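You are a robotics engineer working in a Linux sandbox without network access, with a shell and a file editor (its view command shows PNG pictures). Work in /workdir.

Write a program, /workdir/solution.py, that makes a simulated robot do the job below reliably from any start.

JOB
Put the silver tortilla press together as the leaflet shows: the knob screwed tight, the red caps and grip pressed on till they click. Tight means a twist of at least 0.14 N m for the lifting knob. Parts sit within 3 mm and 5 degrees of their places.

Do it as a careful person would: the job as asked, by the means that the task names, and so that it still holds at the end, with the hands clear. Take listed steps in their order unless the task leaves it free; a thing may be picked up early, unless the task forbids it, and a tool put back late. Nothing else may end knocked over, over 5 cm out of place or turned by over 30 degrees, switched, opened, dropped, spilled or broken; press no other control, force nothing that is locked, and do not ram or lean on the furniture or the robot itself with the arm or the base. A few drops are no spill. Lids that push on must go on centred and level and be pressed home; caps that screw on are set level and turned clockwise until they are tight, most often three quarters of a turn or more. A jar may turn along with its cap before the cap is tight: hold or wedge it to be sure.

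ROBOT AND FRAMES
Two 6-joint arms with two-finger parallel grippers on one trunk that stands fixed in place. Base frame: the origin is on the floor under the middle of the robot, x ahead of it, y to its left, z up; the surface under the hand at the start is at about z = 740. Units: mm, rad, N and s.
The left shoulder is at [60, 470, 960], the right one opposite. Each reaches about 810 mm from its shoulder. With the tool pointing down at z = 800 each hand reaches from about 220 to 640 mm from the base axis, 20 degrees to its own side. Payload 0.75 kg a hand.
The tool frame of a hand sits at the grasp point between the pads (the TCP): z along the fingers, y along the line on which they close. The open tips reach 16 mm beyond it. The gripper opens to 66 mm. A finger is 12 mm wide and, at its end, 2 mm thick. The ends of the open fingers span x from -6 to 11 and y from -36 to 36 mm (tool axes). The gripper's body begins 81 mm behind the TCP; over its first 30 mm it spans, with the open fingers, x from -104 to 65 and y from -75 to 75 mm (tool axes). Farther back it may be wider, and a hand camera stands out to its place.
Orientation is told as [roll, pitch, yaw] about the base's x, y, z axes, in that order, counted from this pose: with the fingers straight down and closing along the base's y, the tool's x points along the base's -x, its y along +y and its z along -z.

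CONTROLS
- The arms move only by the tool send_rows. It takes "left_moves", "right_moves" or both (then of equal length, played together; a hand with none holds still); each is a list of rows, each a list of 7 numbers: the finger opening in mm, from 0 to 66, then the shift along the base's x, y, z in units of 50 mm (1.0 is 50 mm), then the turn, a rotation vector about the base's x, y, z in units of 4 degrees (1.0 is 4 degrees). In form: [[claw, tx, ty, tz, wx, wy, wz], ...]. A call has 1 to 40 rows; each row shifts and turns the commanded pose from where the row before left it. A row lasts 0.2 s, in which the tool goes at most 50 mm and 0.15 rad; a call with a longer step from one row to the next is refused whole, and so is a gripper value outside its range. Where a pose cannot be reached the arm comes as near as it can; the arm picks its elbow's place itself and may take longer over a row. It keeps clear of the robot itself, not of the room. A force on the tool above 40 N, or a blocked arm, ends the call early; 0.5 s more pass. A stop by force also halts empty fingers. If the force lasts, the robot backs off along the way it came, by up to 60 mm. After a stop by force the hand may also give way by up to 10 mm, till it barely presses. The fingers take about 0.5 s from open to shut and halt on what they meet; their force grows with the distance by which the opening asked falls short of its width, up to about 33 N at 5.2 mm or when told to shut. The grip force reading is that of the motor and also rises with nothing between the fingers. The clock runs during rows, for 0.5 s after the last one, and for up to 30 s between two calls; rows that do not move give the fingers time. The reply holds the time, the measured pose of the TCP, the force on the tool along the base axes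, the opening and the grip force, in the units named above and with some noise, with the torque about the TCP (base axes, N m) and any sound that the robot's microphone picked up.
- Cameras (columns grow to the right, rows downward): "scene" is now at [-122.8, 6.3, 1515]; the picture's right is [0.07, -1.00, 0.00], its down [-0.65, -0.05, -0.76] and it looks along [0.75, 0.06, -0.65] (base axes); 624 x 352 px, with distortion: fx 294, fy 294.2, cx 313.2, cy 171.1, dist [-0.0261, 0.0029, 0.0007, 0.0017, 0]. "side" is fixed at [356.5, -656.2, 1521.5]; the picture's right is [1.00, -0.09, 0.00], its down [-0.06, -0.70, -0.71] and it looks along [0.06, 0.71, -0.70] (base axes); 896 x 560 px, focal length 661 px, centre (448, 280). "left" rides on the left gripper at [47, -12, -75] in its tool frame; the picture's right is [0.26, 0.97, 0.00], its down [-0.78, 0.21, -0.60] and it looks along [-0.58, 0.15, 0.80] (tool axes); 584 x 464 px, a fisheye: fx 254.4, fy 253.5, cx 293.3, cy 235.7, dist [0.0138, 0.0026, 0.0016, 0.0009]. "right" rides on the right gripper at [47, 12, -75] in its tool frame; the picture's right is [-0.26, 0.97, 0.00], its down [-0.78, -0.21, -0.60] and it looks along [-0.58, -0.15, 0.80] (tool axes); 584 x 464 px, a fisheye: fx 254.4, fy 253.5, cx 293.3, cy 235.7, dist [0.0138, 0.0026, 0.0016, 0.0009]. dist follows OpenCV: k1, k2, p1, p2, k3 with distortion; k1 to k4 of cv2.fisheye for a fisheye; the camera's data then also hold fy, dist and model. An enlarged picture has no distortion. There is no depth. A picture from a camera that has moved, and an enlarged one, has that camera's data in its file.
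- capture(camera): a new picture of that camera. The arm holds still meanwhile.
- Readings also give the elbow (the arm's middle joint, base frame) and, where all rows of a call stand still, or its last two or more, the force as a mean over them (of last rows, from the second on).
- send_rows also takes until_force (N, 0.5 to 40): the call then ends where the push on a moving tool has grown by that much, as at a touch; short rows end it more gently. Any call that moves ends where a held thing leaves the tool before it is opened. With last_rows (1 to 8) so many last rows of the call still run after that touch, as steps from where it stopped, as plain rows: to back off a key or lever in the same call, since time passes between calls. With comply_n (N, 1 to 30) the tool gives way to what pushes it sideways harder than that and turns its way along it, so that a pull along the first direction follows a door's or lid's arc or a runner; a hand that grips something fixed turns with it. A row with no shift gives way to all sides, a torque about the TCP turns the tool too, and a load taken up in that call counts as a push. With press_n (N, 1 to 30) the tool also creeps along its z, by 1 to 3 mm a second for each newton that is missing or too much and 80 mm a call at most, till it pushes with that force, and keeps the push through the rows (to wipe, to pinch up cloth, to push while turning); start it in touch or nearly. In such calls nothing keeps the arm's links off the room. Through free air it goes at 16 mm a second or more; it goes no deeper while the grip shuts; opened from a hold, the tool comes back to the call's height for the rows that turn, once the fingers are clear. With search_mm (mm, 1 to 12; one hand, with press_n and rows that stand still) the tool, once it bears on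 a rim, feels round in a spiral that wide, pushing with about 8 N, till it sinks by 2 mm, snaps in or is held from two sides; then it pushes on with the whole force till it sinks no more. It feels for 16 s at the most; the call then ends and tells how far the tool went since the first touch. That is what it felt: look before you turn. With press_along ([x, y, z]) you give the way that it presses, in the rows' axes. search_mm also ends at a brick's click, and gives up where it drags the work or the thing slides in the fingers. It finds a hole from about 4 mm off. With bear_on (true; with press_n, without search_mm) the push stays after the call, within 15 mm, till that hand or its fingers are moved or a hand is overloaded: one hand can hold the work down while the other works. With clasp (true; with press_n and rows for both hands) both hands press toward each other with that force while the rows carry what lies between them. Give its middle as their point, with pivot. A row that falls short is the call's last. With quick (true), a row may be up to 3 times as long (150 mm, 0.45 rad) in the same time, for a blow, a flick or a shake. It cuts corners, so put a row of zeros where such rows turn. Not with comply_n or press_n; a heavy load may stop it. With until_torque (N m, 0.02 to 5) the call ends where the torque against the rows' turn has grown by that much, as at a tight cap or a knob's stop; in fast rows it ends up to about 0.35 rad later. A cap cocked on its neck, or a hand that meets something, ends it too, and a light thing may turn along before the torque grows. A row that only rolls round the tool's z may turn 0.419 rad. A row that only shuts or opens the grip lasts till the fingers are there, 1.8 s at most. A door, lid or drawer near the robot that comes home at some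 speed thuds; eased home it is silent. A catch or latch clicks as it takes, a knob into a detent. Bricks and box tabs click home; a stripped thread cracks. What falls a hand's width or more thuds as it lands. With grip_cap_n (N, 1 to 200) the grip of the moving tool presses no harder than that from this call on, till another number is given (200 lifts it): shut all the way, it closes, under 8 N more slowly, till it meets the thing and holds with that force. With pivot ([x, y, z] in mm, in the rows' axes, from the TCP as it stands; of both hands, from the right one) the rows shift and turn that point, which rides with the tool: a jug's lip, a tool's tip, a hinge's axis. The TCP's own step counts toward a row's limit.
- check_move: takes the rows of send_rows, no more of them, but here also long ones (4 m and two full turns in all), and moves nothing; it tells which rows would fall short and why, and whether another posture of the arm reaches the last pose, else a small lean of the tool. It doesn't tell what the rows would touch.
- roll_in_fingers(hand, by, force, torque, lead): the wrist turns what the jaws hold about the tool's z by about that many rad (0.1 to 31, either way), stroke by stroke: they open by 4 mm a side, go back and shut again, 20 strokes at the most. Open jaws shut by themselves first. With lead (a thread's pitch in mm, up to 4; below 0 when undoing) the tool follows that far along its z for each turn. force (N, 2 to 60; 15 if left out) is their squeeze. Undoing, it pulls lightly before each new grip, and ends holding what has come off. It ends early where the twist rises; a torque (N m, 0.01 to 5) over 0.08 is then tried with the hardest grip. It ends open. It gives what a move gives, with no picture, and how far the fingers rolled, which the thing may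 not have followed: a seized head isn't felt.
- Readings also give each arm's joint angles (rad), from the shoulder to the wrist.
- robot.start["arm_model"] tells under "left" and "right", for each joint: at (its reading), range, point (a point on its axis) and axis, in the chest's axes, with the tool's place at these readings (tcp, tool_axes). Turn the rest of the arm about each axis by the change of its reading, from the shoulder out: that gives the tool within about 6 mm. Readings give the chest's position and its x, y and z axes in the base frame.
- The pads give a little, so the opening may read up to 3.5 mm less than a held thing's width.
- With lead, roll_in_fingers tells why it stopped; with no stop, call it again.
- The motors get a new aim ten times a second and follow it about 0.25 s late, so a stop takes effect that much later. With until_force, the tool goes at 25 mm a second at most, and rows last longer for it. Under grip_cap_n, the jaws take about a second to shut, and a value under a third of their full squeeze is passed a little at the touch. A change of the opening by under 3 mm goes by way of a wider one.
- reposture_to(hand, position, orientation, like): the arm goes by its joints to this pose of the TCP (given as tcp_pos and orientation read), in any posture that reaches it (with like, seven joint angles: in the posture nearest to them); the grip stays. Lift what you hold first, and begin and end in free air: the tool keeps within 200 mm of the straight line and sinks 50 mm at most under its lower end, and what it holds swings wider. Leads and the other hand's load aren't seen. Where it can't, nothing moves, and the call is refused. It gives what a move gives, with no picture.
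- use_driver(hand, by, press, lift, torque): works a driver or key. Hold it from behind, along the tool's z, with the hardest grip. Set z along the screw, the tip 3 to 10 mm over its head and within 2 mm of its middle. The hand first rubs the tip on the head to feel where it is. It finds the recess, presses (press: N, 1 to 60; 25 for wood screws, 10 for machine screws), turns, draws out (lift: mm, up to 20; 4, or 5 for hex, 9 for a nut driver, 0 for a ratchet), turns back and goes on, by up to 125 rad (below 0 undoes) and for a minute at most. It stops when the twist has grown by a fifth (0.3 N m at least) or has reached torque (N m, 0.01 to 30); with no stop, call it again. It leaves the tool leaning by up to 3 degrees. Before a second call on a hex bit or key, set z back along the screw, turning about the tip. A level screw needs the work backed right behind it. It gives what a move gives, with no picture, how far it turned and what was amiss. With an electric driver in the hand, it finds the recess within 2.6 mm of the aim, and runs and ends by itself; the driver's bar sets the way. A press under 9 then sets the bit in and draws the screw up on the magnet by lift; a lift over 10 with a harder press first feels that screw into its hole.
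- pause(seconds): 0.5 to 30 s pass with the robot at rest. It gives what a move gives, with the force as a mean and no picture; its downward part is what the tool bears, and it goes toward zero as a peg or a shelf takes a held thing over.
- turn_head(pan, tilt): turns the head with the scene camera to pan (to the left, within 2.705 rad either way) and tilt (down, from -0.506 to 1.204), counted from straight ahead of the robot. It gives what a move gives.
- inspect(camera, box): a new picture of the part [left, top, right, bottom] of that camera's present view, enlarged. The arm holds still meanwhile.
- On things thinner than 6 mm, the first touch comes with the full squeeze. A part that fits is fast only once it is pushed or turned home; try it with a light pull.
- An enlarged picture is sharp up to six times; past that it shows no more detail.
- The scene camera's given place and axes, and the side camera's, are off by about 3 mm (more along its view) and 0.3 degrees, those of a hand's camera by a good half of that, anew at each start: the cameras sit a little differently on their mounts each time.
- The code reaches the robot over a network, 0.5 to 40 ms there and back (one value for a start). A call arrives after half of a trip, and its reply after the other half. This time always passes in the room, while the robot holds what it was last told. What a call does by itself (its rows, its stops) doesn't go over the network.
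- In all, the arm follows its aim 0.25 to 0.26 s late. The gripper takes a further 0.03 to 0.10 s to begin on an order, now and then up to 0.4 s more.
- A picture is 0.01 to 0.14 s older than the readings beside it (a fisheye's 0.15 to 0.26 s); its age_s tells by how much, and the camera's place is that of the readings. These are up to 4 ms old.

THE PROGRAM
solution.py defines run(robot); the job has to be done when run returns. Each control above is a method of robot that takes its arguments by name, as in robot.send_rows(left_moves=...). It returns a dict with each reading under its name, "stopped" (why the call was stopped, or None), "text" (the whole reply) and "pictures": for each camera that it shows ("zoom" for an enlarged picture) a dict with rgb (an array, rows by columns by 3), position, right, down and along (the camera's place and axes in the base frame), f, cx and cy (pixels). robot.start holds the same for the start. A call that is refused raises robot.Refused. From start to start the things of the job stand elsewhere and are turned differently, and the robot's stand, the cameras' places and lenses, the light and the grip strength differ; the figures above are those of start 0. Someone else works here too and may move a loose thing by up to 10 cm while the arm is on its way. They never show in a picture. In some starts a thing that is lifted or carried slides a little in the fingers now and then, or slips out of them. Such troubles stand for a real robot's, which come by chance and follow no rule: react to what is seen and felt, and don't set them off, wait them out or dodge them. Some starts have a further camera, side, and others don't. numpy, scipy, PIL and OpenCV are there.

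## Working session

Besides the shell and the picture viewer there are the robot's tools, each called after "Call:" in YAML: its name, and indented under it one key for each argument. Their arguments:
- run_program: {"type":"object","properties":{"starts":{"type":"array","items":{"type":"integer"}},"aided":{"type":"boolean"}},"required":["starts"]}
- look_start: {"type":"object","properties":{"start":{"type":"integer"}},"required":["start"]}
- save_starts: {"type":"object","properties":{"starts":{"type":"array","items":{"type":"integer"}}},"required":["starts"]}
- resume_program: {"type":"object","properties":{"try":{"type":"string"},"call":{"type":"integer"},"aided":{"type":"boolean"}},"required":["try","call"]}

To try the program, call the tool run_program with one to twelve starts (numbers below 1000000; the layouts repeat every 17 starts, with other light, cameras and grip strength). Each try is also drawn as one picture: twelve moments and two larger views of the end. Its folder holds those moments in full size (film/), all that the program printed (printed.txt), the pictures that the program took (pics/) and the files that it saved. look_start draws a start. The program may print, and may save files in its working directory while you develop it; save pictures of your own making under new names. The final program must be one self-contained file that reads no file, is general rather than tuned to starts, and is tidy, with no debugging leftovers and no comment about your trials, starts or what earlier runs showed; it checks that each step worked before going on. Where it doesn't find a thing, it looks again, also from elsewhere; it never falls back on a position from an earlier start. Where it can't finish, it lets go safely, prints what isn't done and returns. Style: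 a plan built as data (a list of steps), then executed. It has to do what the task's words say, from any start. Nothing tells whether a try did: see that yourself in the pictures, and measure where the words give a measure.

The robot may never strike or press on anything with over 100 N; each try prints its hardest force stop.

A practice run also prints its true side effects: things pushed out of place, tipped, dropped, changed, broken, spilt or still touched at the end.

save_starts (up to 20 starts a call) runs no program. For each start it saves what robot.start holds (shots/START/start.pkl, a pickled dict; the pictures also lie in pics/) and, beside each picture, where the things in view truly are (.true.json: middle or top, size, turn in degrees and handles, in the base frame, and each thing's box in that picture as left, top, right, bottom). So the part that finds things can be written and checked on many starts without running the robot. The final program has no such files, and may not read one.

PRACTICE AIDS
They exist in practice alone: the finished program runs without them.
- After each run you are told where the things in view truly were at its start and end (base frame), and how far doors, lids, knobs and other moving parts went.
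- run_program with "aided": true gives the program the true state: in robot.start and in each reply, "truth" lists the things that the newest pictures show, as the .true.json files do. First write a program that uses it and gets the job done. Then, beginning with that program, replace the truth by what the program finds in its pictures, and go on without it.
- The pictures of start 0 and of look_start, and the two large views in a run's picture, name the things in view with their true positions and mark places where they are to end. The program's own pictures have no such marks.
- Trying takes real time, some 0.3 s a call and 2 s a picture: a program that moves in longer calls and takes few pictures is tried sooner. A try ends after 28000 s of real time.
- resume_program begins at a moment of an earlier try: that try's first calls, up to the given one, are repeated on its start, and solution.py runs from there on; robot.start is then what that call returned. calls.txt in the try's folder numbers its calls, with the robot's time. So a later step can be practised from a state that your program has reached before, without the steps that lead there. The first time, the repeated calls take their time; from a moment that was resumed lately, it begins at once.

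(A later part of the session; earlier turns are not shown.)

View /workdir/pics/a.png

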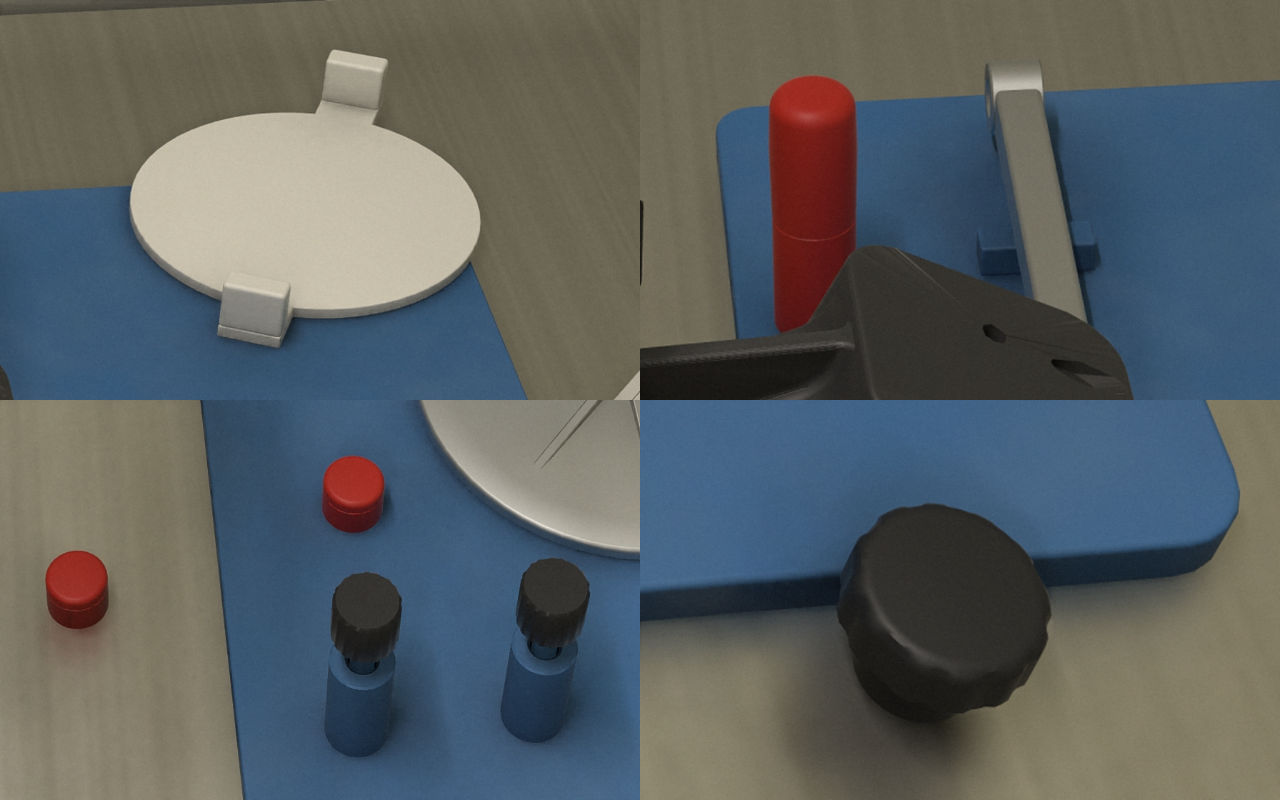

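```bash
cd /workdir; python3 - <<'EOF'
import json,glob,pickle
import numpy as np
ab={'blue parts board':'board','lever grip':'grip','lifting knob':'knob','lower press plate':'low','pin cap':'cap','pivot pin':'pin','press base':'base','press lever':'lever','upper press plate':'up'}
for s in range(17):
    th={}
    for f in glob.glob(f'shots/{s}/pics/*.true.json'):
        for t in json.load(open(f))['things']:
            key=(t['name'],tuple(t.get('centre',t.get('top',[]))))
            th[key]=t
    d=pickle.load(open(f'shots/{s}/start.pkl','rb'))
    print('S',s, len(d['pictures']), d['left_tcp_pos'], d['right_tcp_pos'], d['head pan, tilt'])
    print('   ',' | '.join(f"{ab[k[0]]} {int(k[1][0])},{int(k[1][1])},{int(k[1][2])} y{int(th[k]['yaw'])} t{th[k]['tilt']}" for k in sorted(th) if k[0] in ab))
    print('   ',[ (k[0],k[1]) for k in sorted(th) if k[0] not in ab])
EOF
```

```text
S 0 4 [264.3, 120.1, 1085.7] [321.5, -148.5, 1013.1] [0.075, 0.714]
    board 572,110,768 y-90 t0 | grip 430,387,791 y-92 t0 | knob 679,-291,753 y86 t0 | low 668,466,766 y-115 t0 | cap 356,-176,749 y55 t0 | cap 457,-153,761 y-89 t0 | pin 447,-240,792 y-90 t180 | pin 507,-240,792 y-90 t180 | base 558,137,798 y-74 t0 | lever 497,376,770 y-180 t90 | up 588,-105,772 y-90 t0
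    [('green salsa jar', (472.0, -475.0, 776.0)), ('red salsa jar', (452.0, -385.0, 776.0))]
S 1 4 [333.4, 121.1, 1026.7] [339.8, -99.2, 982.7] [0.337, 0.925]
    board 572,160,768 y-90 t0 | grip 370,168,779 y34 t0 | knob 385,42,753 y104 t0 | low 640,357,766 y-176 t0 | cap 385,-120,749 y111 t0 | cap 541,-270,749 y-171 t0 | pin 447,-190,792 y-90 t180 | pin 507,-190,792 y-90 t180 | base 572,160,798 y-90 t0 | lever 497,426,770 y-180 t90 | up 588,-55,772 y-90 t0
    [('green salsa jar', (472.0, -425.0, 776.0)), ('red salsa jar', (452.0, -335.0, 776.0))]
S 2 4 [329.5, 129.8, 1012.2] [334.4, -116.0, 982.9] [-0.094, 0.883]
    board 572,160,768 y-90 t0 | grip 624,295,791 y78 t0 | knob 347,116,753 y-7 t0 | low 627,462,766 y-81 t0 | cap 447,-266,749 y-147 t180 | cap 481,-24,761 y-50 t0 | pin 447,-190,792 y-90 t180 | pin 507,-190,792 y-90 t180 | base 572,160,798 y-90 t0 | lever 497,426,770 y-180 t90 | up 639,-44,772 y-94 t0
    [('green salsa jar', (472.0, -425.0, 776.0)), ('red salsa jar', (452.0, -335.0, 776.0))]
S 3 4 [319.1, 153.2, 1028.4] [316.4, -728.7, 1058.9] [0.075, 0.843]
    grip 433,273,779 y-26 t0 | knob 485,-225,765 y-76 t0 | low 685,337,766 y-89 t0 | cap 411,-176,749 y23 t0 | cap 640,-340,751 y-16 t86 | pin 507,-280,792 y-89 t180 | pin 567,-279,792 y-89 t180 | base 613,98,798 y91 t0 | lever 550,336,770 y-179 t90 | up 646,-143,772 y-89 t0
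    [('brown carton', (347.0, -745.0, 742.0)), ('brown carton front bottom flap', (258.0, -745.0, 742.0)), ('brown carton front top flap', (436.0, -745.0, 742.0)), ('brown carton left bottom flap', (262.0, -715.0, 748.0)), ('brown carton left top flap', (432.0, -715.0, 748.0)), ('brown carton left wall', (347.0, -715.0, 748.0))]
S 4 4 [261.3, 125.9, 1098.7] [319.3, -153.3, 1018.4] [0.028, 0.794]
    grip 420,387,791 y-102 t0 | knob 374,-251,753 y172 t0 | low 644,455,766 y-107 t0 | cap 459,-84,761 y-70 t0 | cap 494,-322,749 y-168 t0 | pin 447,-240,792 y-90 t180 | pin 507,-240,792 y-90 t180 | base 348,203,793 y160 t6 | lever 497,376,770 y180 t90 | up 588,-105,772 y-90 t0
    [('green salsa jar', (472.0, -475.0, 776.0)), ('red salsa jar', (452.0, -385.0, 776.0))]
S 5 4 [311.5, 169.2, 1048.8] [386.2, -159.2, 984.2] [-0.079, 0.937]
    board 572,110,768 y-90 t0 | grip 367,180,752 y-92 t89 | knob 549,-313,753 y-60 t0 | low 632,375,766 y-90 t0 | cap 344,-131,749 y-165 t0 | cap 494,-304,749 y-117 t0 | pin 447,-240,792 y-90 t180 | pin 507,-240,792 y-90 t180 | base 606,156,798 y-91 t0 | lever 497,376,770 y-180 t90 | up 540,-110,772 y-84 t0
    [('green salsa jar', (472.0, -475.0, 776.0)), ('red salsa jar', (452.0, -385.0, 776.0))]
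S 6 4 [346.5, 73.0, 982.8] [342.1, -240.9, 1082.3] [-0.105, 1.019]
    board 570,62,768 y-91 t0 | grip 451,256,791 y-87 t0 | knob 402,-128,765 y-178 t0 | low 635,326,766 y-91 t0 | cap 463,-342,749 y141 t0 | cap 543,-365,749 y-88 t0 | pin 438,-285,792 y-91 t180 | pin 498,-286,792 y-91 t180 | base 440,99,793 y84 t6 | lever 500,329,770 y179 t90 | up 581,-153,772 y-91 t0
    [('green salsa jar', (472.0, -525.0, 776.0)), ('red salsa jar', (452.0, -435.0, 776.0))]
S 7 4 [350.1, 229.8, 1079.1] [353.9, -13.6, 981.8] [-0.155, 0.915]
    board 572,260,768 y-90 t0 | grip 722,289,791 y-85 t0 | knob 379,-30,753 y122 t0 | low 636,554,766 y-10 t0 | cap 431,-174,749 y-136 t0 | cap 694,180,761 y173 t0 | pin 447,-90,792 y-90 t180 | pin 507,-90,792 y-90 t180 | base 488,266,798 y-83 t0 | lever 497,526,770 y-180 t90 | up 587,45,772 y-90 t0
    [('green salsa jar', (472.0, -325.0, 776.0)), ('red salsa jar', (452.0, -235.0, 776.0))]
S 8 4 [390.9, 289.3, 1043.5] [274.9, -92.0, 1064.5] [0.087, 0.864]
    board 572,260,768 y-90 t0 | grip 367,109,752 y92 t89 | knob 654,-163,753 y-45 t0 | low 632,525,766 y-90 t0 | cap 371,20,749 y-36 t0 | cap 422,-165,749 y-21 t0 | pin 447,-90,792 y-90 t180 | pin 507,-90,792 y-90 t180 | base 496,255,798 y88 t0 | lever 497,526,770 y-180 t90 | up 617,25,772 y178 t0
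    [('green salsa jar', (472.0, -325.0, 776.0)), ('red salsa jar', (452.0, -235.0, 776.0))]
S 9 4 [353.7, 222.7, 1016.7] [332.9, -120.2, 983.4] [0.138, 0.78]
    board 572,210,768 y-90 t0 | grip 366,131,779 y-29 t0 | knob 339,-127,753 y-104 t180 | low 647,507,766 y92 t0 | cap 375,-33,749 y74 t0 | cap 394,-181,749 y134 t0 | pin 447,-140,792 y-90 t180 | pin 507,-140,792 y-90 t180 | base 572,210,798 y-90 t0 | lever 497,476,770 y-180 t90 | up 588,-5,772 y-90 t0
    [('green salsa jar', (472.0, -375.0, 776.0)), ('masa flour box', (492.0, -480.0, 777.0)), ('red salsa jar', (452.0, -285.0, 776.0))]
S 10 4 [319.5, 153.6, 1063.0] [332.5, -122.0, 1039.7] [0.361, 1.035]
    board 572,160,768 y-90 t0 | grip 375,374,779 y-101 t0 | knob 477,25,765 y35 t0 | low 639,491,766 y83 t0 | cap 363,-85,749 y-49 t0 | cap 581,-245,749 y-10 t0 | pin 447,-190,792 y-90 t180 | pin 507,-190,792 y-90 t180 | base 572,160,798 y-90 t0 | lever 497,426,770 y180 t90 | up 627,-112,772 y2 t0
    [('green salsa jar', (472.0, -425.0, 776.0)), ('red salsa jar', (452.0, -335.0, 776.0))]
S 11 4 [269.5, 107.9, 1075.4] [275.8, -89.6, 1055.6] [0.372, 0.712]
    board 572,160,768 y-90 t0 | grip 367,55,779 y99 t0 | knob 427,96,765 y-87 t0 | low 632,425,766 y-90 t0 | cap 427,-81,761 y-162 t0 | cap 575,-262,749 y-85 t180 | pin 447,-190,792 y-90 t180 | pin 507,-190,792 y-90 t180 | base 623,195,798 y89 t0 | lever 497,426,770 y180 t90 | up 572,-5,772 y93 t0
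    [('red salsa jar', (452.0, -335.0, 776.0))]
S 12 4 [321.9, 149.0, 1033.3] [309.0, -173.5, 1093.5] [-0.105, 0.944]
    board 572,110,768 y-90 t0 | grip 376,319,779 y-176 t0 | knob 414,-167,765 y78 t0 | low 615,444,766 y99 t0 | cap 704,-299,749 y52 t0 | cap 750,-262,749 y-86 t0 | pin 447,-240,792 y-90 t180 | pin 507,-240,792 y-90 t180 | base 431,103,793 y-104 t6 | lever 497,376,770 y-180 t90 | up 588,-105,772 y-90 t0
    [('red salsa jar', (452.0, -385.0, 776.0))]
S 13 4 [297.3, 193.1, 1103.1] [271.0, -103.3, 1062.1] [0.086, 0.803]
    grip 370,72,779 y91 t0 | knob 395,275,753 y-81 t69 | low 630,525,766 y93 t0 | cap 444,-152,749 y-39 t0 | cap 659,-174,749 y-132 t0 | pin 449,-77,792 y-90 t180 | pin 509,-77,792 y-90 t180 | base 574,273,798 y-90 t0 | lever 500,539,770 y180 t90 | up 590,58,772 y-90 t0
    [('green salsa jar', (472.0, -325.0, 776.0)), ('red salsa jar', (452.0, -235.0, 776.0))]
S 14 4 [331.8, 124.6, 983.3] [314.6, -162.9, 1084.9] [0.021, 0.831]
    board 572,71,768 y-90 t0 | grip 416,350,791 y16 t0 | knob 692,-329,753 y151 t0 | low 631,358,766 y105 t0 | cap 424,-57,761 y101 t0 | cap 434,-107,761 y-26 t0 | pin 446,-278,792 y-90 t180 | pin 506,-279,792 y-90 t180 | base 572,71,798 y-90 t0 | lever 497,337,770 y180 t90 | up 587,-144,772 y-90 t0
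    [('red salsa jar', (452.0, -435.0, 776.0))]
S 15 4 [313.2, 165.2, 1044.4] [267.0, -112.9, 1068.3] [0.002, 0.908]
    board 572,160,768 y-90 t0 | grip 378,260,779 y57 t0 | knob 360,-147,753 y-158 t0 | low 665,450,766 y90 t0 | cap 423,-85,761 y-23 t0 | cap 723,-201,761 y-138 t0 | pin 447,-190,792 y-90 t180 | pin 507,-190,792 y-90 t180 | base 572,160,798 y-90 t0 | lever 497,426,770 y-180 t90 | up 588,-55,772 y-90 t0
    [('red salsa jar', (452.0, -335.0, 776.0))]
S 16 4 [243.7, 662.9, 1027.1] [383.1, -168.1, 983.4] [0.124, 0.901]
    grip 543,276,791 y-161 t0 | knob 401,60,753 y-176 t0 | low 718,509,766 y-112 t0 | cap 400,-148,749 y-116 t0 | cap 521,-247,749 y42 t0 | pin 497,-190,792 y-90 t180 | pin 557,-190,792 y-90 t180 | base 622,160,798 y-90 t0 | lever 547,426,770 y-180 t90 | up 638,-55,772 y-90 t0
    [('green salsa jar', (522.0, -425.0, 776.0)), ('masa flour box', (542.0, -530.0, 777.0)), ('red salsa jar', (502.0, -335.0, 776.0))]
```

```bash
cd /workdir; python3 - <<'EOF'
import cv2,numpy as np,pickle
ims=[]
for s in range(17):
    d=pickle.load(open(f'shots/{s}/start.pkl','rb'))
    im=cv2.cvtColor(d['pictures']['scene']['rgb'],cv2.COLOR_RGB2BGR)
    cv2.putText(im,str(s),(5,20),0,0.7,(0,255,255),2)
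    ims.append(im)
ims.append(ims[0]*0)
for k in range(2):
    cv2.imwrite(f'pics/sc{k}.png',np.vstack([np.hstack(ims[9*k+3*i:9*k+3*i+3]) for i in range(3)]))
EOF
```

```text
(no output)
```

View /workdir/pics/sc0.png

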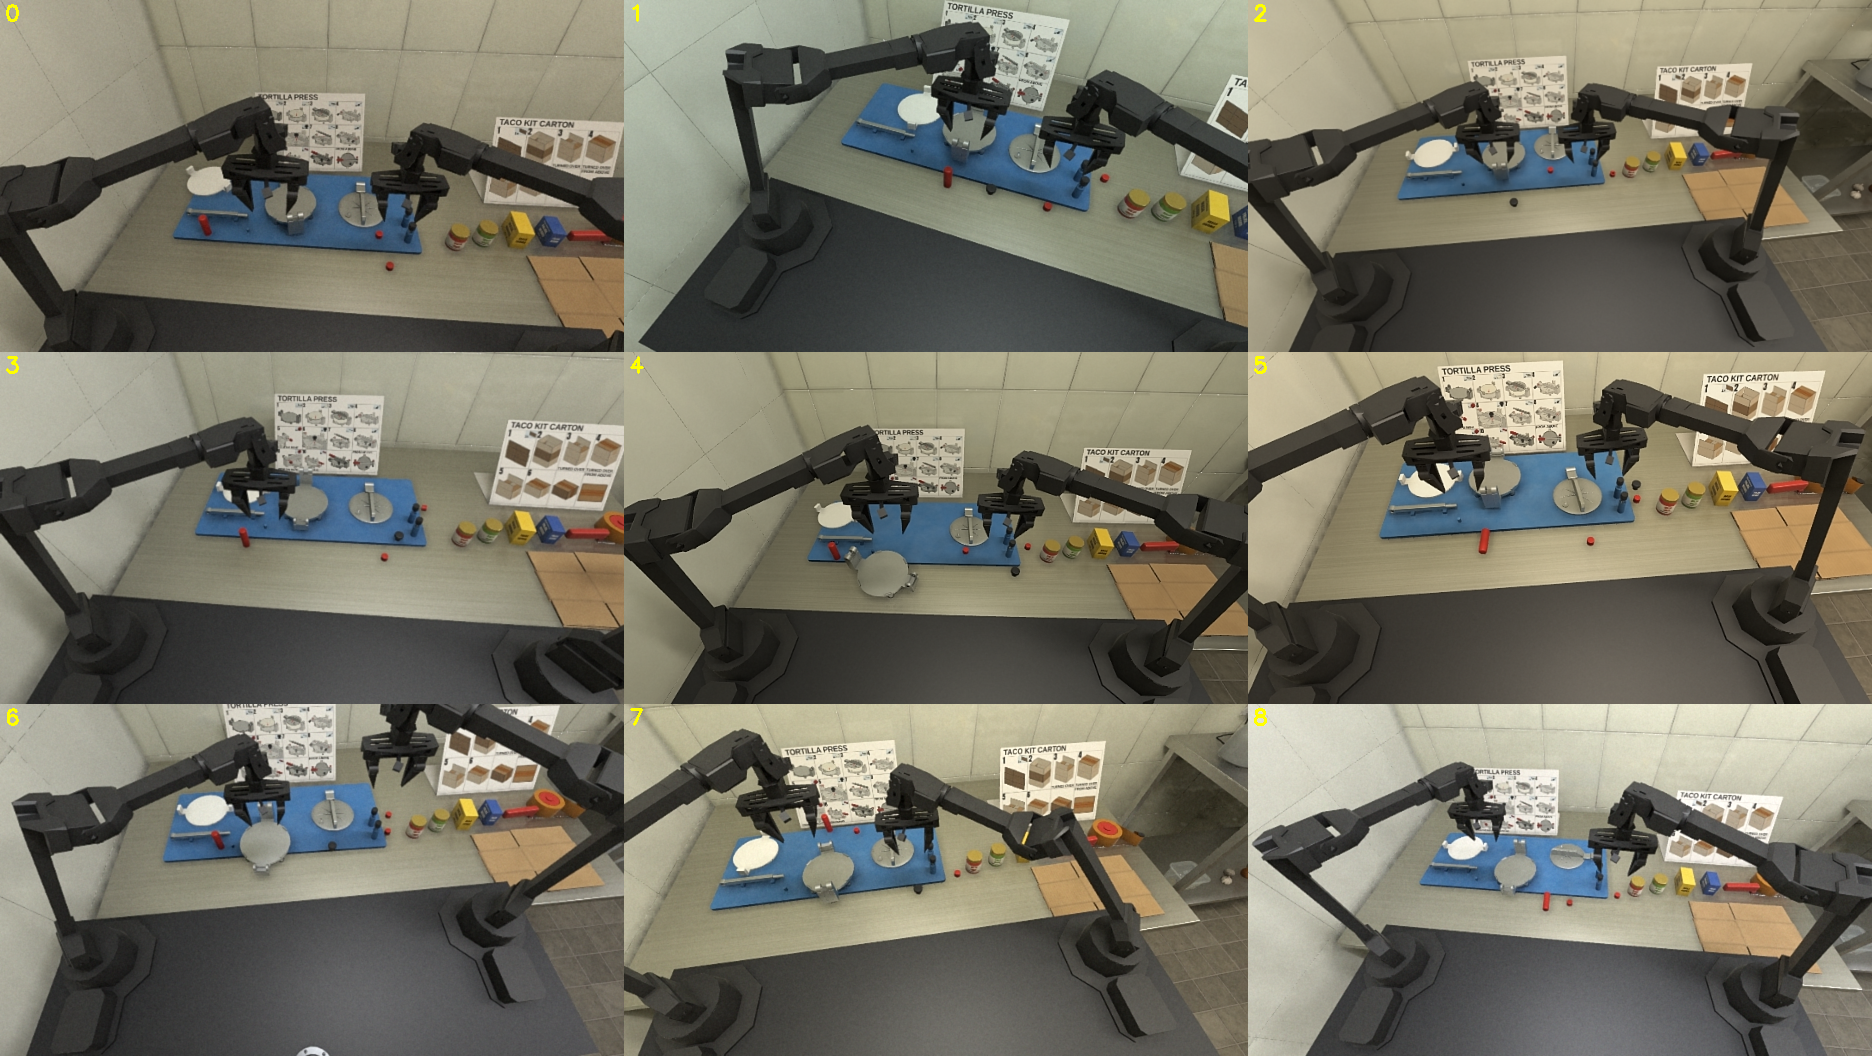

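View /workdir/pics/sc1.png

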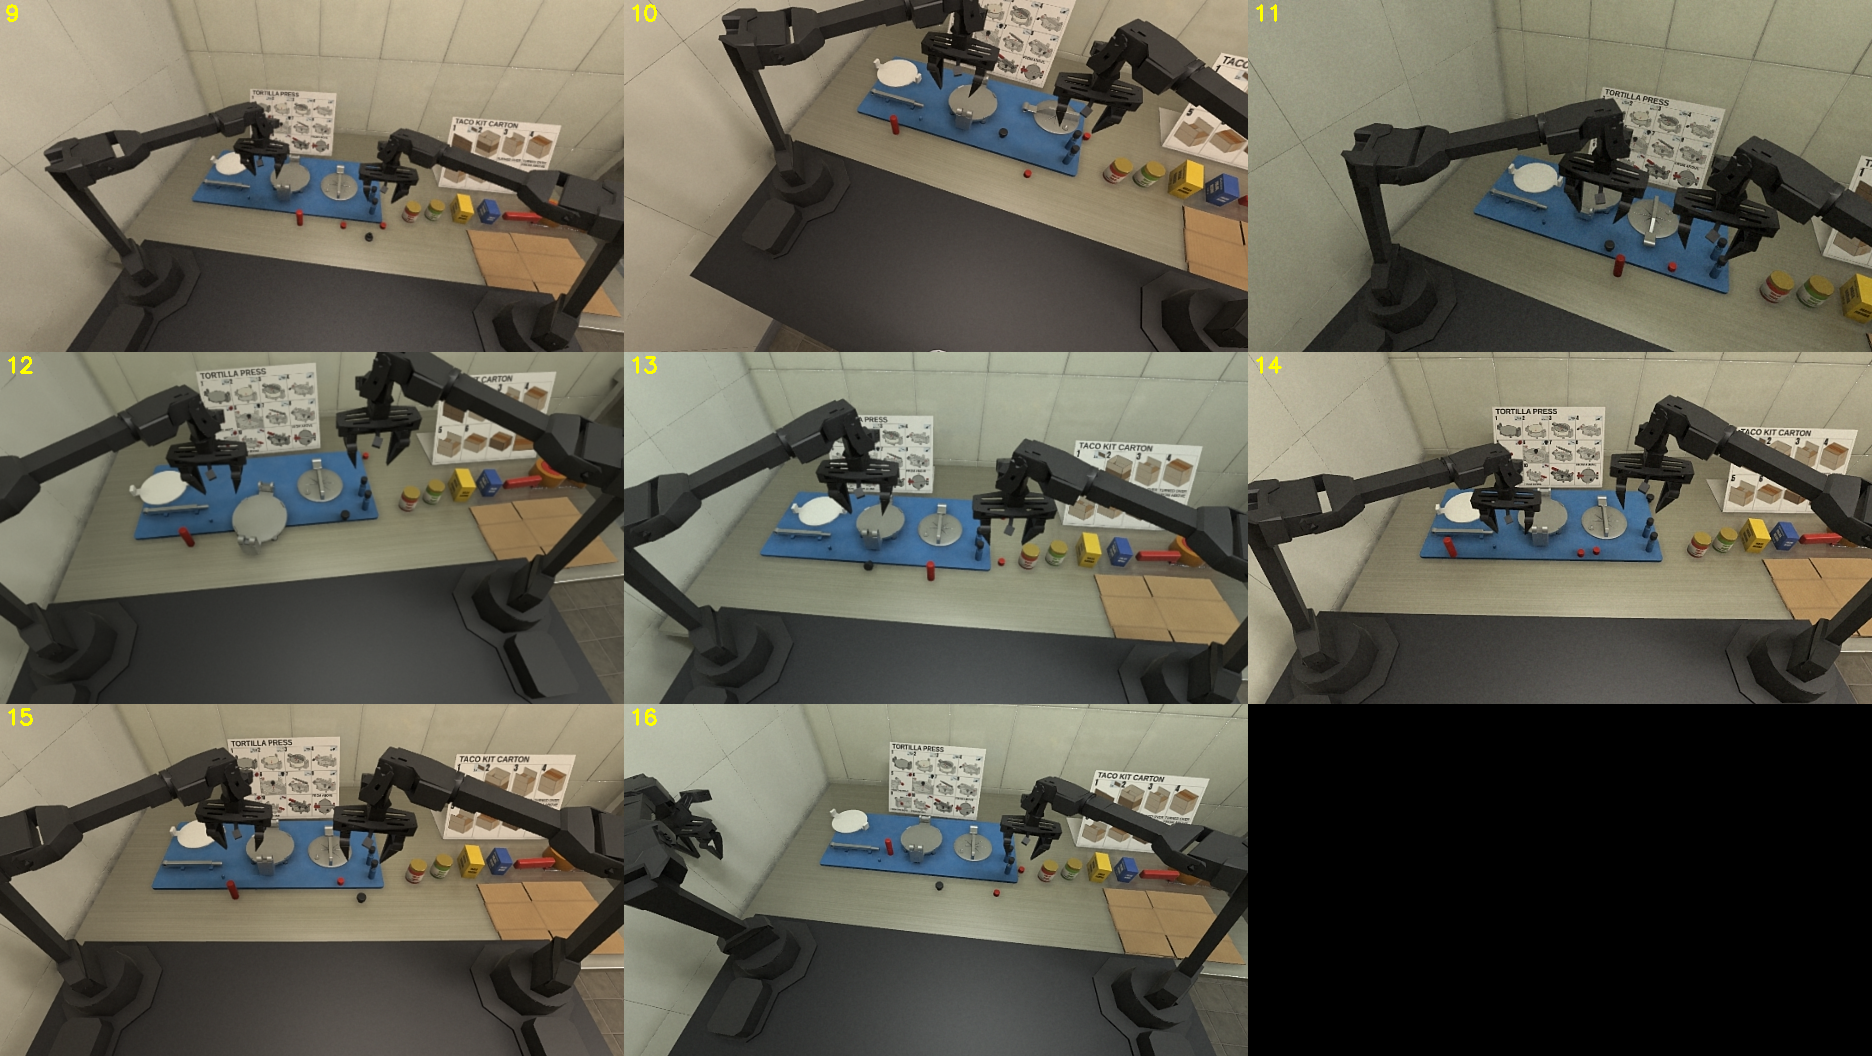

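```bash
cd /workdir; cat > solution.py <<'EOF'
import numpy as np
def run(robot):
    # leaflet panels with left hand camera
    r = robot.send_rows(left_moves=[[66,0.5,0,-0.2,0,0,0]]*10+[[66,0,0,0,0,0,0]]*2)
    print(r['text'])
    r = robot.capture(camera='left')
    print(r.keys())
    for box in ([90,280,230,380],[190,280,330,380],[90,350,230,450],[190,350,330,450]):
        r = robot.inspect(camera='left', box=box)
EOF
```

```text
(no output)
```

Call:
run_program:
  starts: [0]

```text
start 0: the program ran to its end; ended at 3 s after 6 calls; force stops 0; side effects: none; picture: runs/003_start0/film.png
truly, at the start (base frame, mm): press base middle [558.0, 137.0, 798.0], turned -74.0 degrees; lower press plate middle [668.0, 466.0, 766.0], turned -115.0 degrees; upper press plate middle [588.0, -105.0, 772.0], turned -90.0 degrees; press lever middle [497.0, 376.0, 770.0], turned -180.0 degrees; pivot pin middle [447.0, -240.0, 792.0], turned -90.0 degrees; pivot pin middle [507.0, -240.0, 792.0], turned -90.0 degrees; pin cap middle [356.0, -176.0, 749.0], turned 55.0 degrees; pin cap middle [457.0, -153.0, 761.0], turned -89.0 degrees; lever grip middle [430.0, 387.0, 791.0], turned -92.0 degrees; lifting knob middle [679.0, -291.0, 753.0], turned 86.0 degrees; red salsa jar middle [452.0, -385.0, 776.0], turned -100.0 degrees; green salsa jar middle [472.0, -475.0, 776.0], turned -98.0 degrees; blue parts board middle [572.0, 110.0, 768.0], turned -90.0 degrees
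truly, at the end (base frame, mm): press base middle [558.0, 137.0, 798.0], turned -74.0 degrees; lower press plate middle [668.0, 466.0, 766.0], turned -115.0 degrees; upper press plate middle [588.0, -105.0, 772.0], turned -90.0 degrees; press lever middle [497.0, 376.0, 770.0], turned -180.0 degrees; pivot pin middle [447.0, -240.0, 792.0], turned -90.0 degrees; pivot pin middle [507.0, -240.0, 792.0], turned -90.0 degrees; pin cap middle [356.0, -176.0, 749.0], turned 55.0 degrees; pin cap middle [457.0, -153.0, 761.0], turned -89.0 degrees; lever grip middle [430.0, 387.0, 791.0], turned -92.0 degrees; lifting knob middle [679.0, -291.0, 753.0], turned 86.0 degrees; blue parts board middle [572.0, 110.0, 768.0], turned -90.0 degrees; red salsa jar middle [452.0, -385.0, 776.0], turned -100.0 degrees; press leaflet middle [861.0, 98.0, 873.0], turned -88.0 degrees; green salsa jar middle [472.0, -475.0, 776.0], turned -98.0 degrees
clock: 2.6
left_tcp_pos: [493.9, 120.1, 989.1]
left_orientation: [0.007, 0.012, 0.0]
left_contact_force: [-4.2, 3.8, -1.7]
left_wrist_torque: [-0.08, -0.12, 0.03]
left_gripper_width: 65.9
left_gripper_force: 0.1
left_joint angles: [0.677, 0.942, 0.0, 0.286, 0.003, 1.927, 0.679]
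left_elbow: [276.2, 295.8, 1088.0]
left hand out of reach, approached as far as the arm can: row 10 (row 10: the arm is stretched; short by 18.0 mm and 0.0 rad)
right_tcp_pos: [321.5, -148.4, 1012.8]
right_orientation: [-0.005, 0.005, 0.002]
right_contact_force: [1.1, 1.6, 0.2]
right_wrist_torque: [-0.1, 0.08, 0.0]
right_gripper_width: 65.9
right_gripper_force: 0.0
right_joint angles: [0.888, 0.197, 0.0, 1.473, 0.002, 1.478, 0.885]
right_elbow: [133.9, -379.1, 1242.2]
left joints allow a turn about the tool's z of: [3.665, -2.269]
chest position: [-0.0, -0.1, 960.2]
chest axes: [[1.0, 0.0, 0.0], [0.0, 1.0, 0.0], [0.0, 0.0, 1.0]]
head pan, tilt: [0.075, 0.714]
dict_keys(['stopped', 'text', 'taken', 'pictures'])
```

```bash
cd /workdir; ls runs/003_start0/pics; cat runs/003_start0/calls.txt; python3 - <<'EOF'
import cv2,numpy as np,glob
fs=sorted(glob.glob('/workdir/runs/003_start0/pics/*zoom.png'))
ims=[cv2.rotate(cv2.imread(f),cv2.ROTATE_180) for f in fs]
print([i.shape for i in ims])
h=min(i.shape[0] for i in ims); w=min(i.shape[1] for i in ims)
ims=[i[:h,:w] for i in ims]
cv2.imwrite('/workdir/pics/a.png',cv2.resize(np.vstack([np.hstack([ims[3],ims[2]]),np.hstack([ims[1],ims[0]])]),None,fx=1.4,fy=1.4,interpolation=cv2.INTER_CUBIC))
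EOF
```

```text
000_left.json
000_left.png
000_right.json
000_right.png
000_scene.json
000_scene.png
000_side.json
000_side.png
002_left.json
002_left.png
003_zoom.json
003_zoom.png
004_zoom.json
004_zoom.png
005_zoom.json
005_zoom.png
006_zoom.json
006_zoom.png
1 2.6 s send_rows
2 2.6 s capture
3 2.6 s inspect
4 2.6 s inspect
5 2.6 s inspect
6 2.6 s inspect
[(584, 584, 3), (584, 584, 3), (584, 584, 3), (584, 584, 3)]
```

View /workdir/pics/a.png

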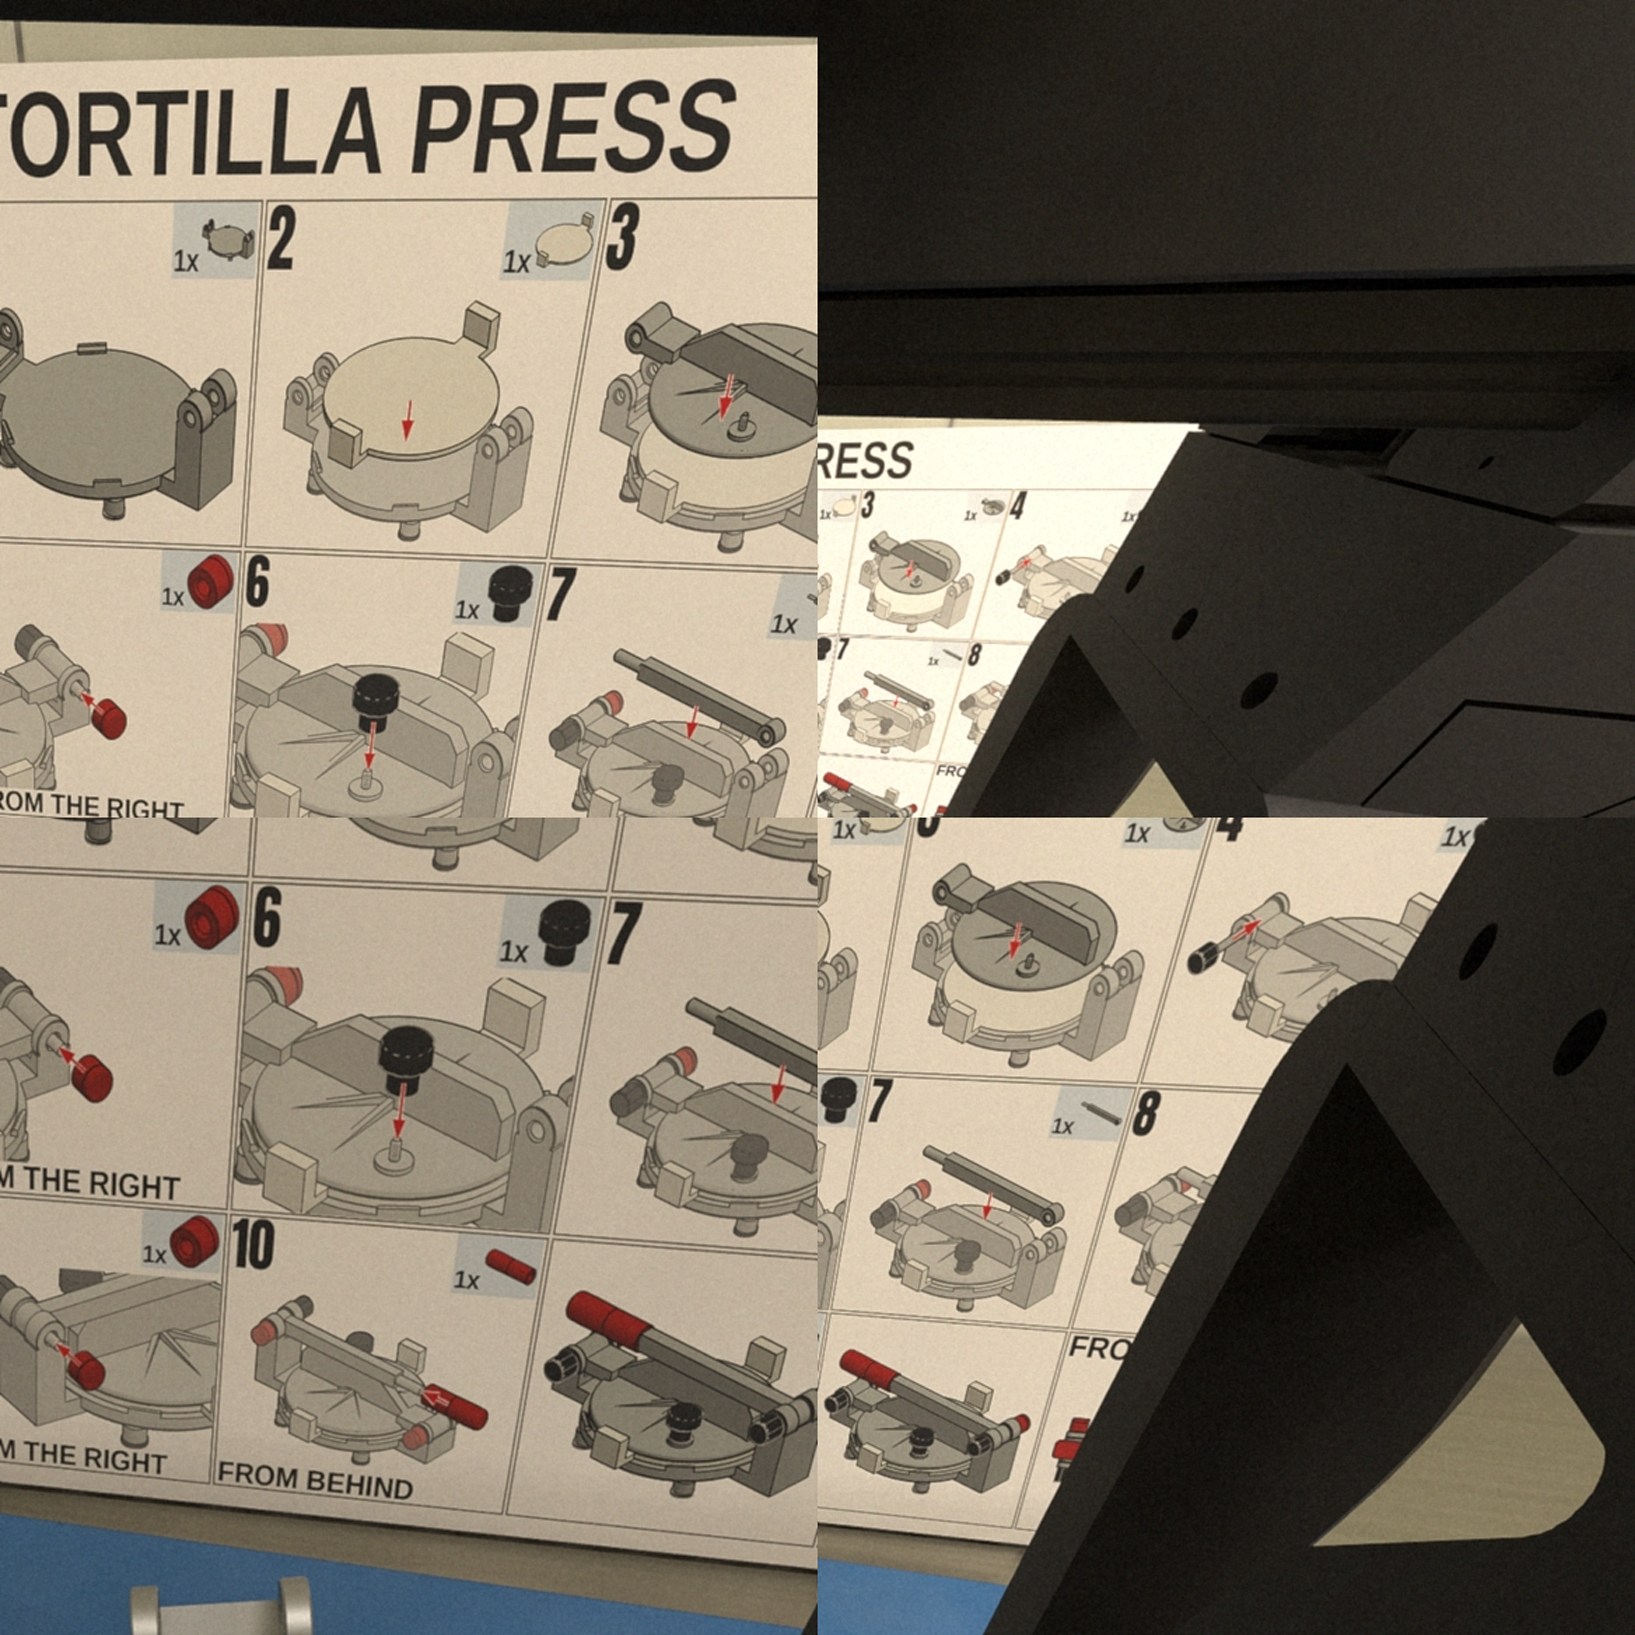

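```bash
mkdir -p /workdir/src /workdir/dev; cd /workdir
cat > src/k_geom.py <<'EOF'
import numpy as np
from scipy.spatial.transform import Rotation

X, Y, Z = np.eye(3)
DOWN = np.diag([-1.0, 1.0, -1.0])


def vec(*a):
    return np.array(a, float)


def unit(v):
    v = np.asarray(v, float)
    return v / (np.linalg.norm(v, axis=-1, keepdims=True) + 1e-12)


def norm(v):
    return float(np.linalg.norm(v))


def rot(w):
    x, y, z = w
    a = (x * x + y * y + z * z) ** 0.5
    if a < 1e-12:
        return np.eye(3)
    k = np.array([[0, -z, y], [z, 0, -x], [-y, x, 0]]) / a
    return np.eye(3) + np.sin(a) * k + (1 - np.cos(a)) * k @ k


def rotvec(R):
    return Rotation.from_matrix(R).as_rotvec()


def pose(R=None, p=(0, 0, 0)):
    T = np.eye(4)
    if R is not None:
        T[:3, :3] = R
    T[:3, 3] = p
    return T


def inv(T):
    return pose(T[:3, :3].T, -T[:3, :3].T @ T[:3, 3])


def apply(T, p):
    return np.asarray(p, float) @ T[:3, :3].T + T[:3, 3]


def shifted(T, d):
    return pose(T[:3, :3], T[:3, 3] + d)


def tool_frame(z, y):
    z = unit(z)
    y = unit(y - (y @ z) * z)
    return np.column_stack([np.cross(y, z), y, z])


def wrap(a):
    return (a + np.pi) % (2 * np.pi) - np.pi
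EOF
cat > dev/e1.py <<'EOF'
def tcp(r, h):
    return pose(Rotation.from_euler('xyz', r[h + '_orientation']).as_matrix() @ DOWN, r[h + '_tcp_pos'])
def rows(T0, T1, claw=66, v=40, w=0.12):
    d = T1[:3, 3] - T0[:3, 3]; a = rotvec(T1[:3, :3] @ T0[:3, :3].T)
    n = int(max(1, np.ceil(norm(d) / v), np.ceil(norm(a) / w)))
    return [[claw, *(d / n / 50), *(np.degrees(a) / n / 4)]] * n
def run(robot):
    s = robot.start
    for h, sg in (('left', 1), ('right', -1)):
        T = tcp(s, h)
        r = robot.send_rows(**{h + '_moves': rows(T, pose(rot(Z*sg*0.8)@DOWN, (230, sg * 640, 1050)) if h=='left' else pose(rot(Z*-0.5)@DOWN, (120, -800, 1000)))})
    c = s['pictures']['side']
    for t in s['truth']:
        if t['name'] not in ('press base', 'upper press plate', 'lower press plate', 'press lever', 'lifting knob', 'pin cap', 'lever grip', 'pivot pin'):
            continue
        d = np.array(t['centre']) - c['position']
        z = d @ c['along']; u = c['cx'] + c['f'] * (d @ c['right']) / z; v = c['cy'] + c['f'] * (d @ c['down']) / z
        w = max(max(t['size']) * 0.56 * c['f'] / z, 50)
        box = [max(0,u - w), max(0,v - w * 0.75), min(896,u + w), min(560,v + w * 0.75)]
        if box[2]-box[0] < 20 or box[3]-box[1] < 20: continue
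        r = robot.inspect(camera='side', box=[int(b) for b in box])
        print(t['name'], t['centre'], t['yaw'], r['text'][-60:])
EOF
cat src/k_geom.py dev/e1.py > solution.py
```

```text
(no output)
```

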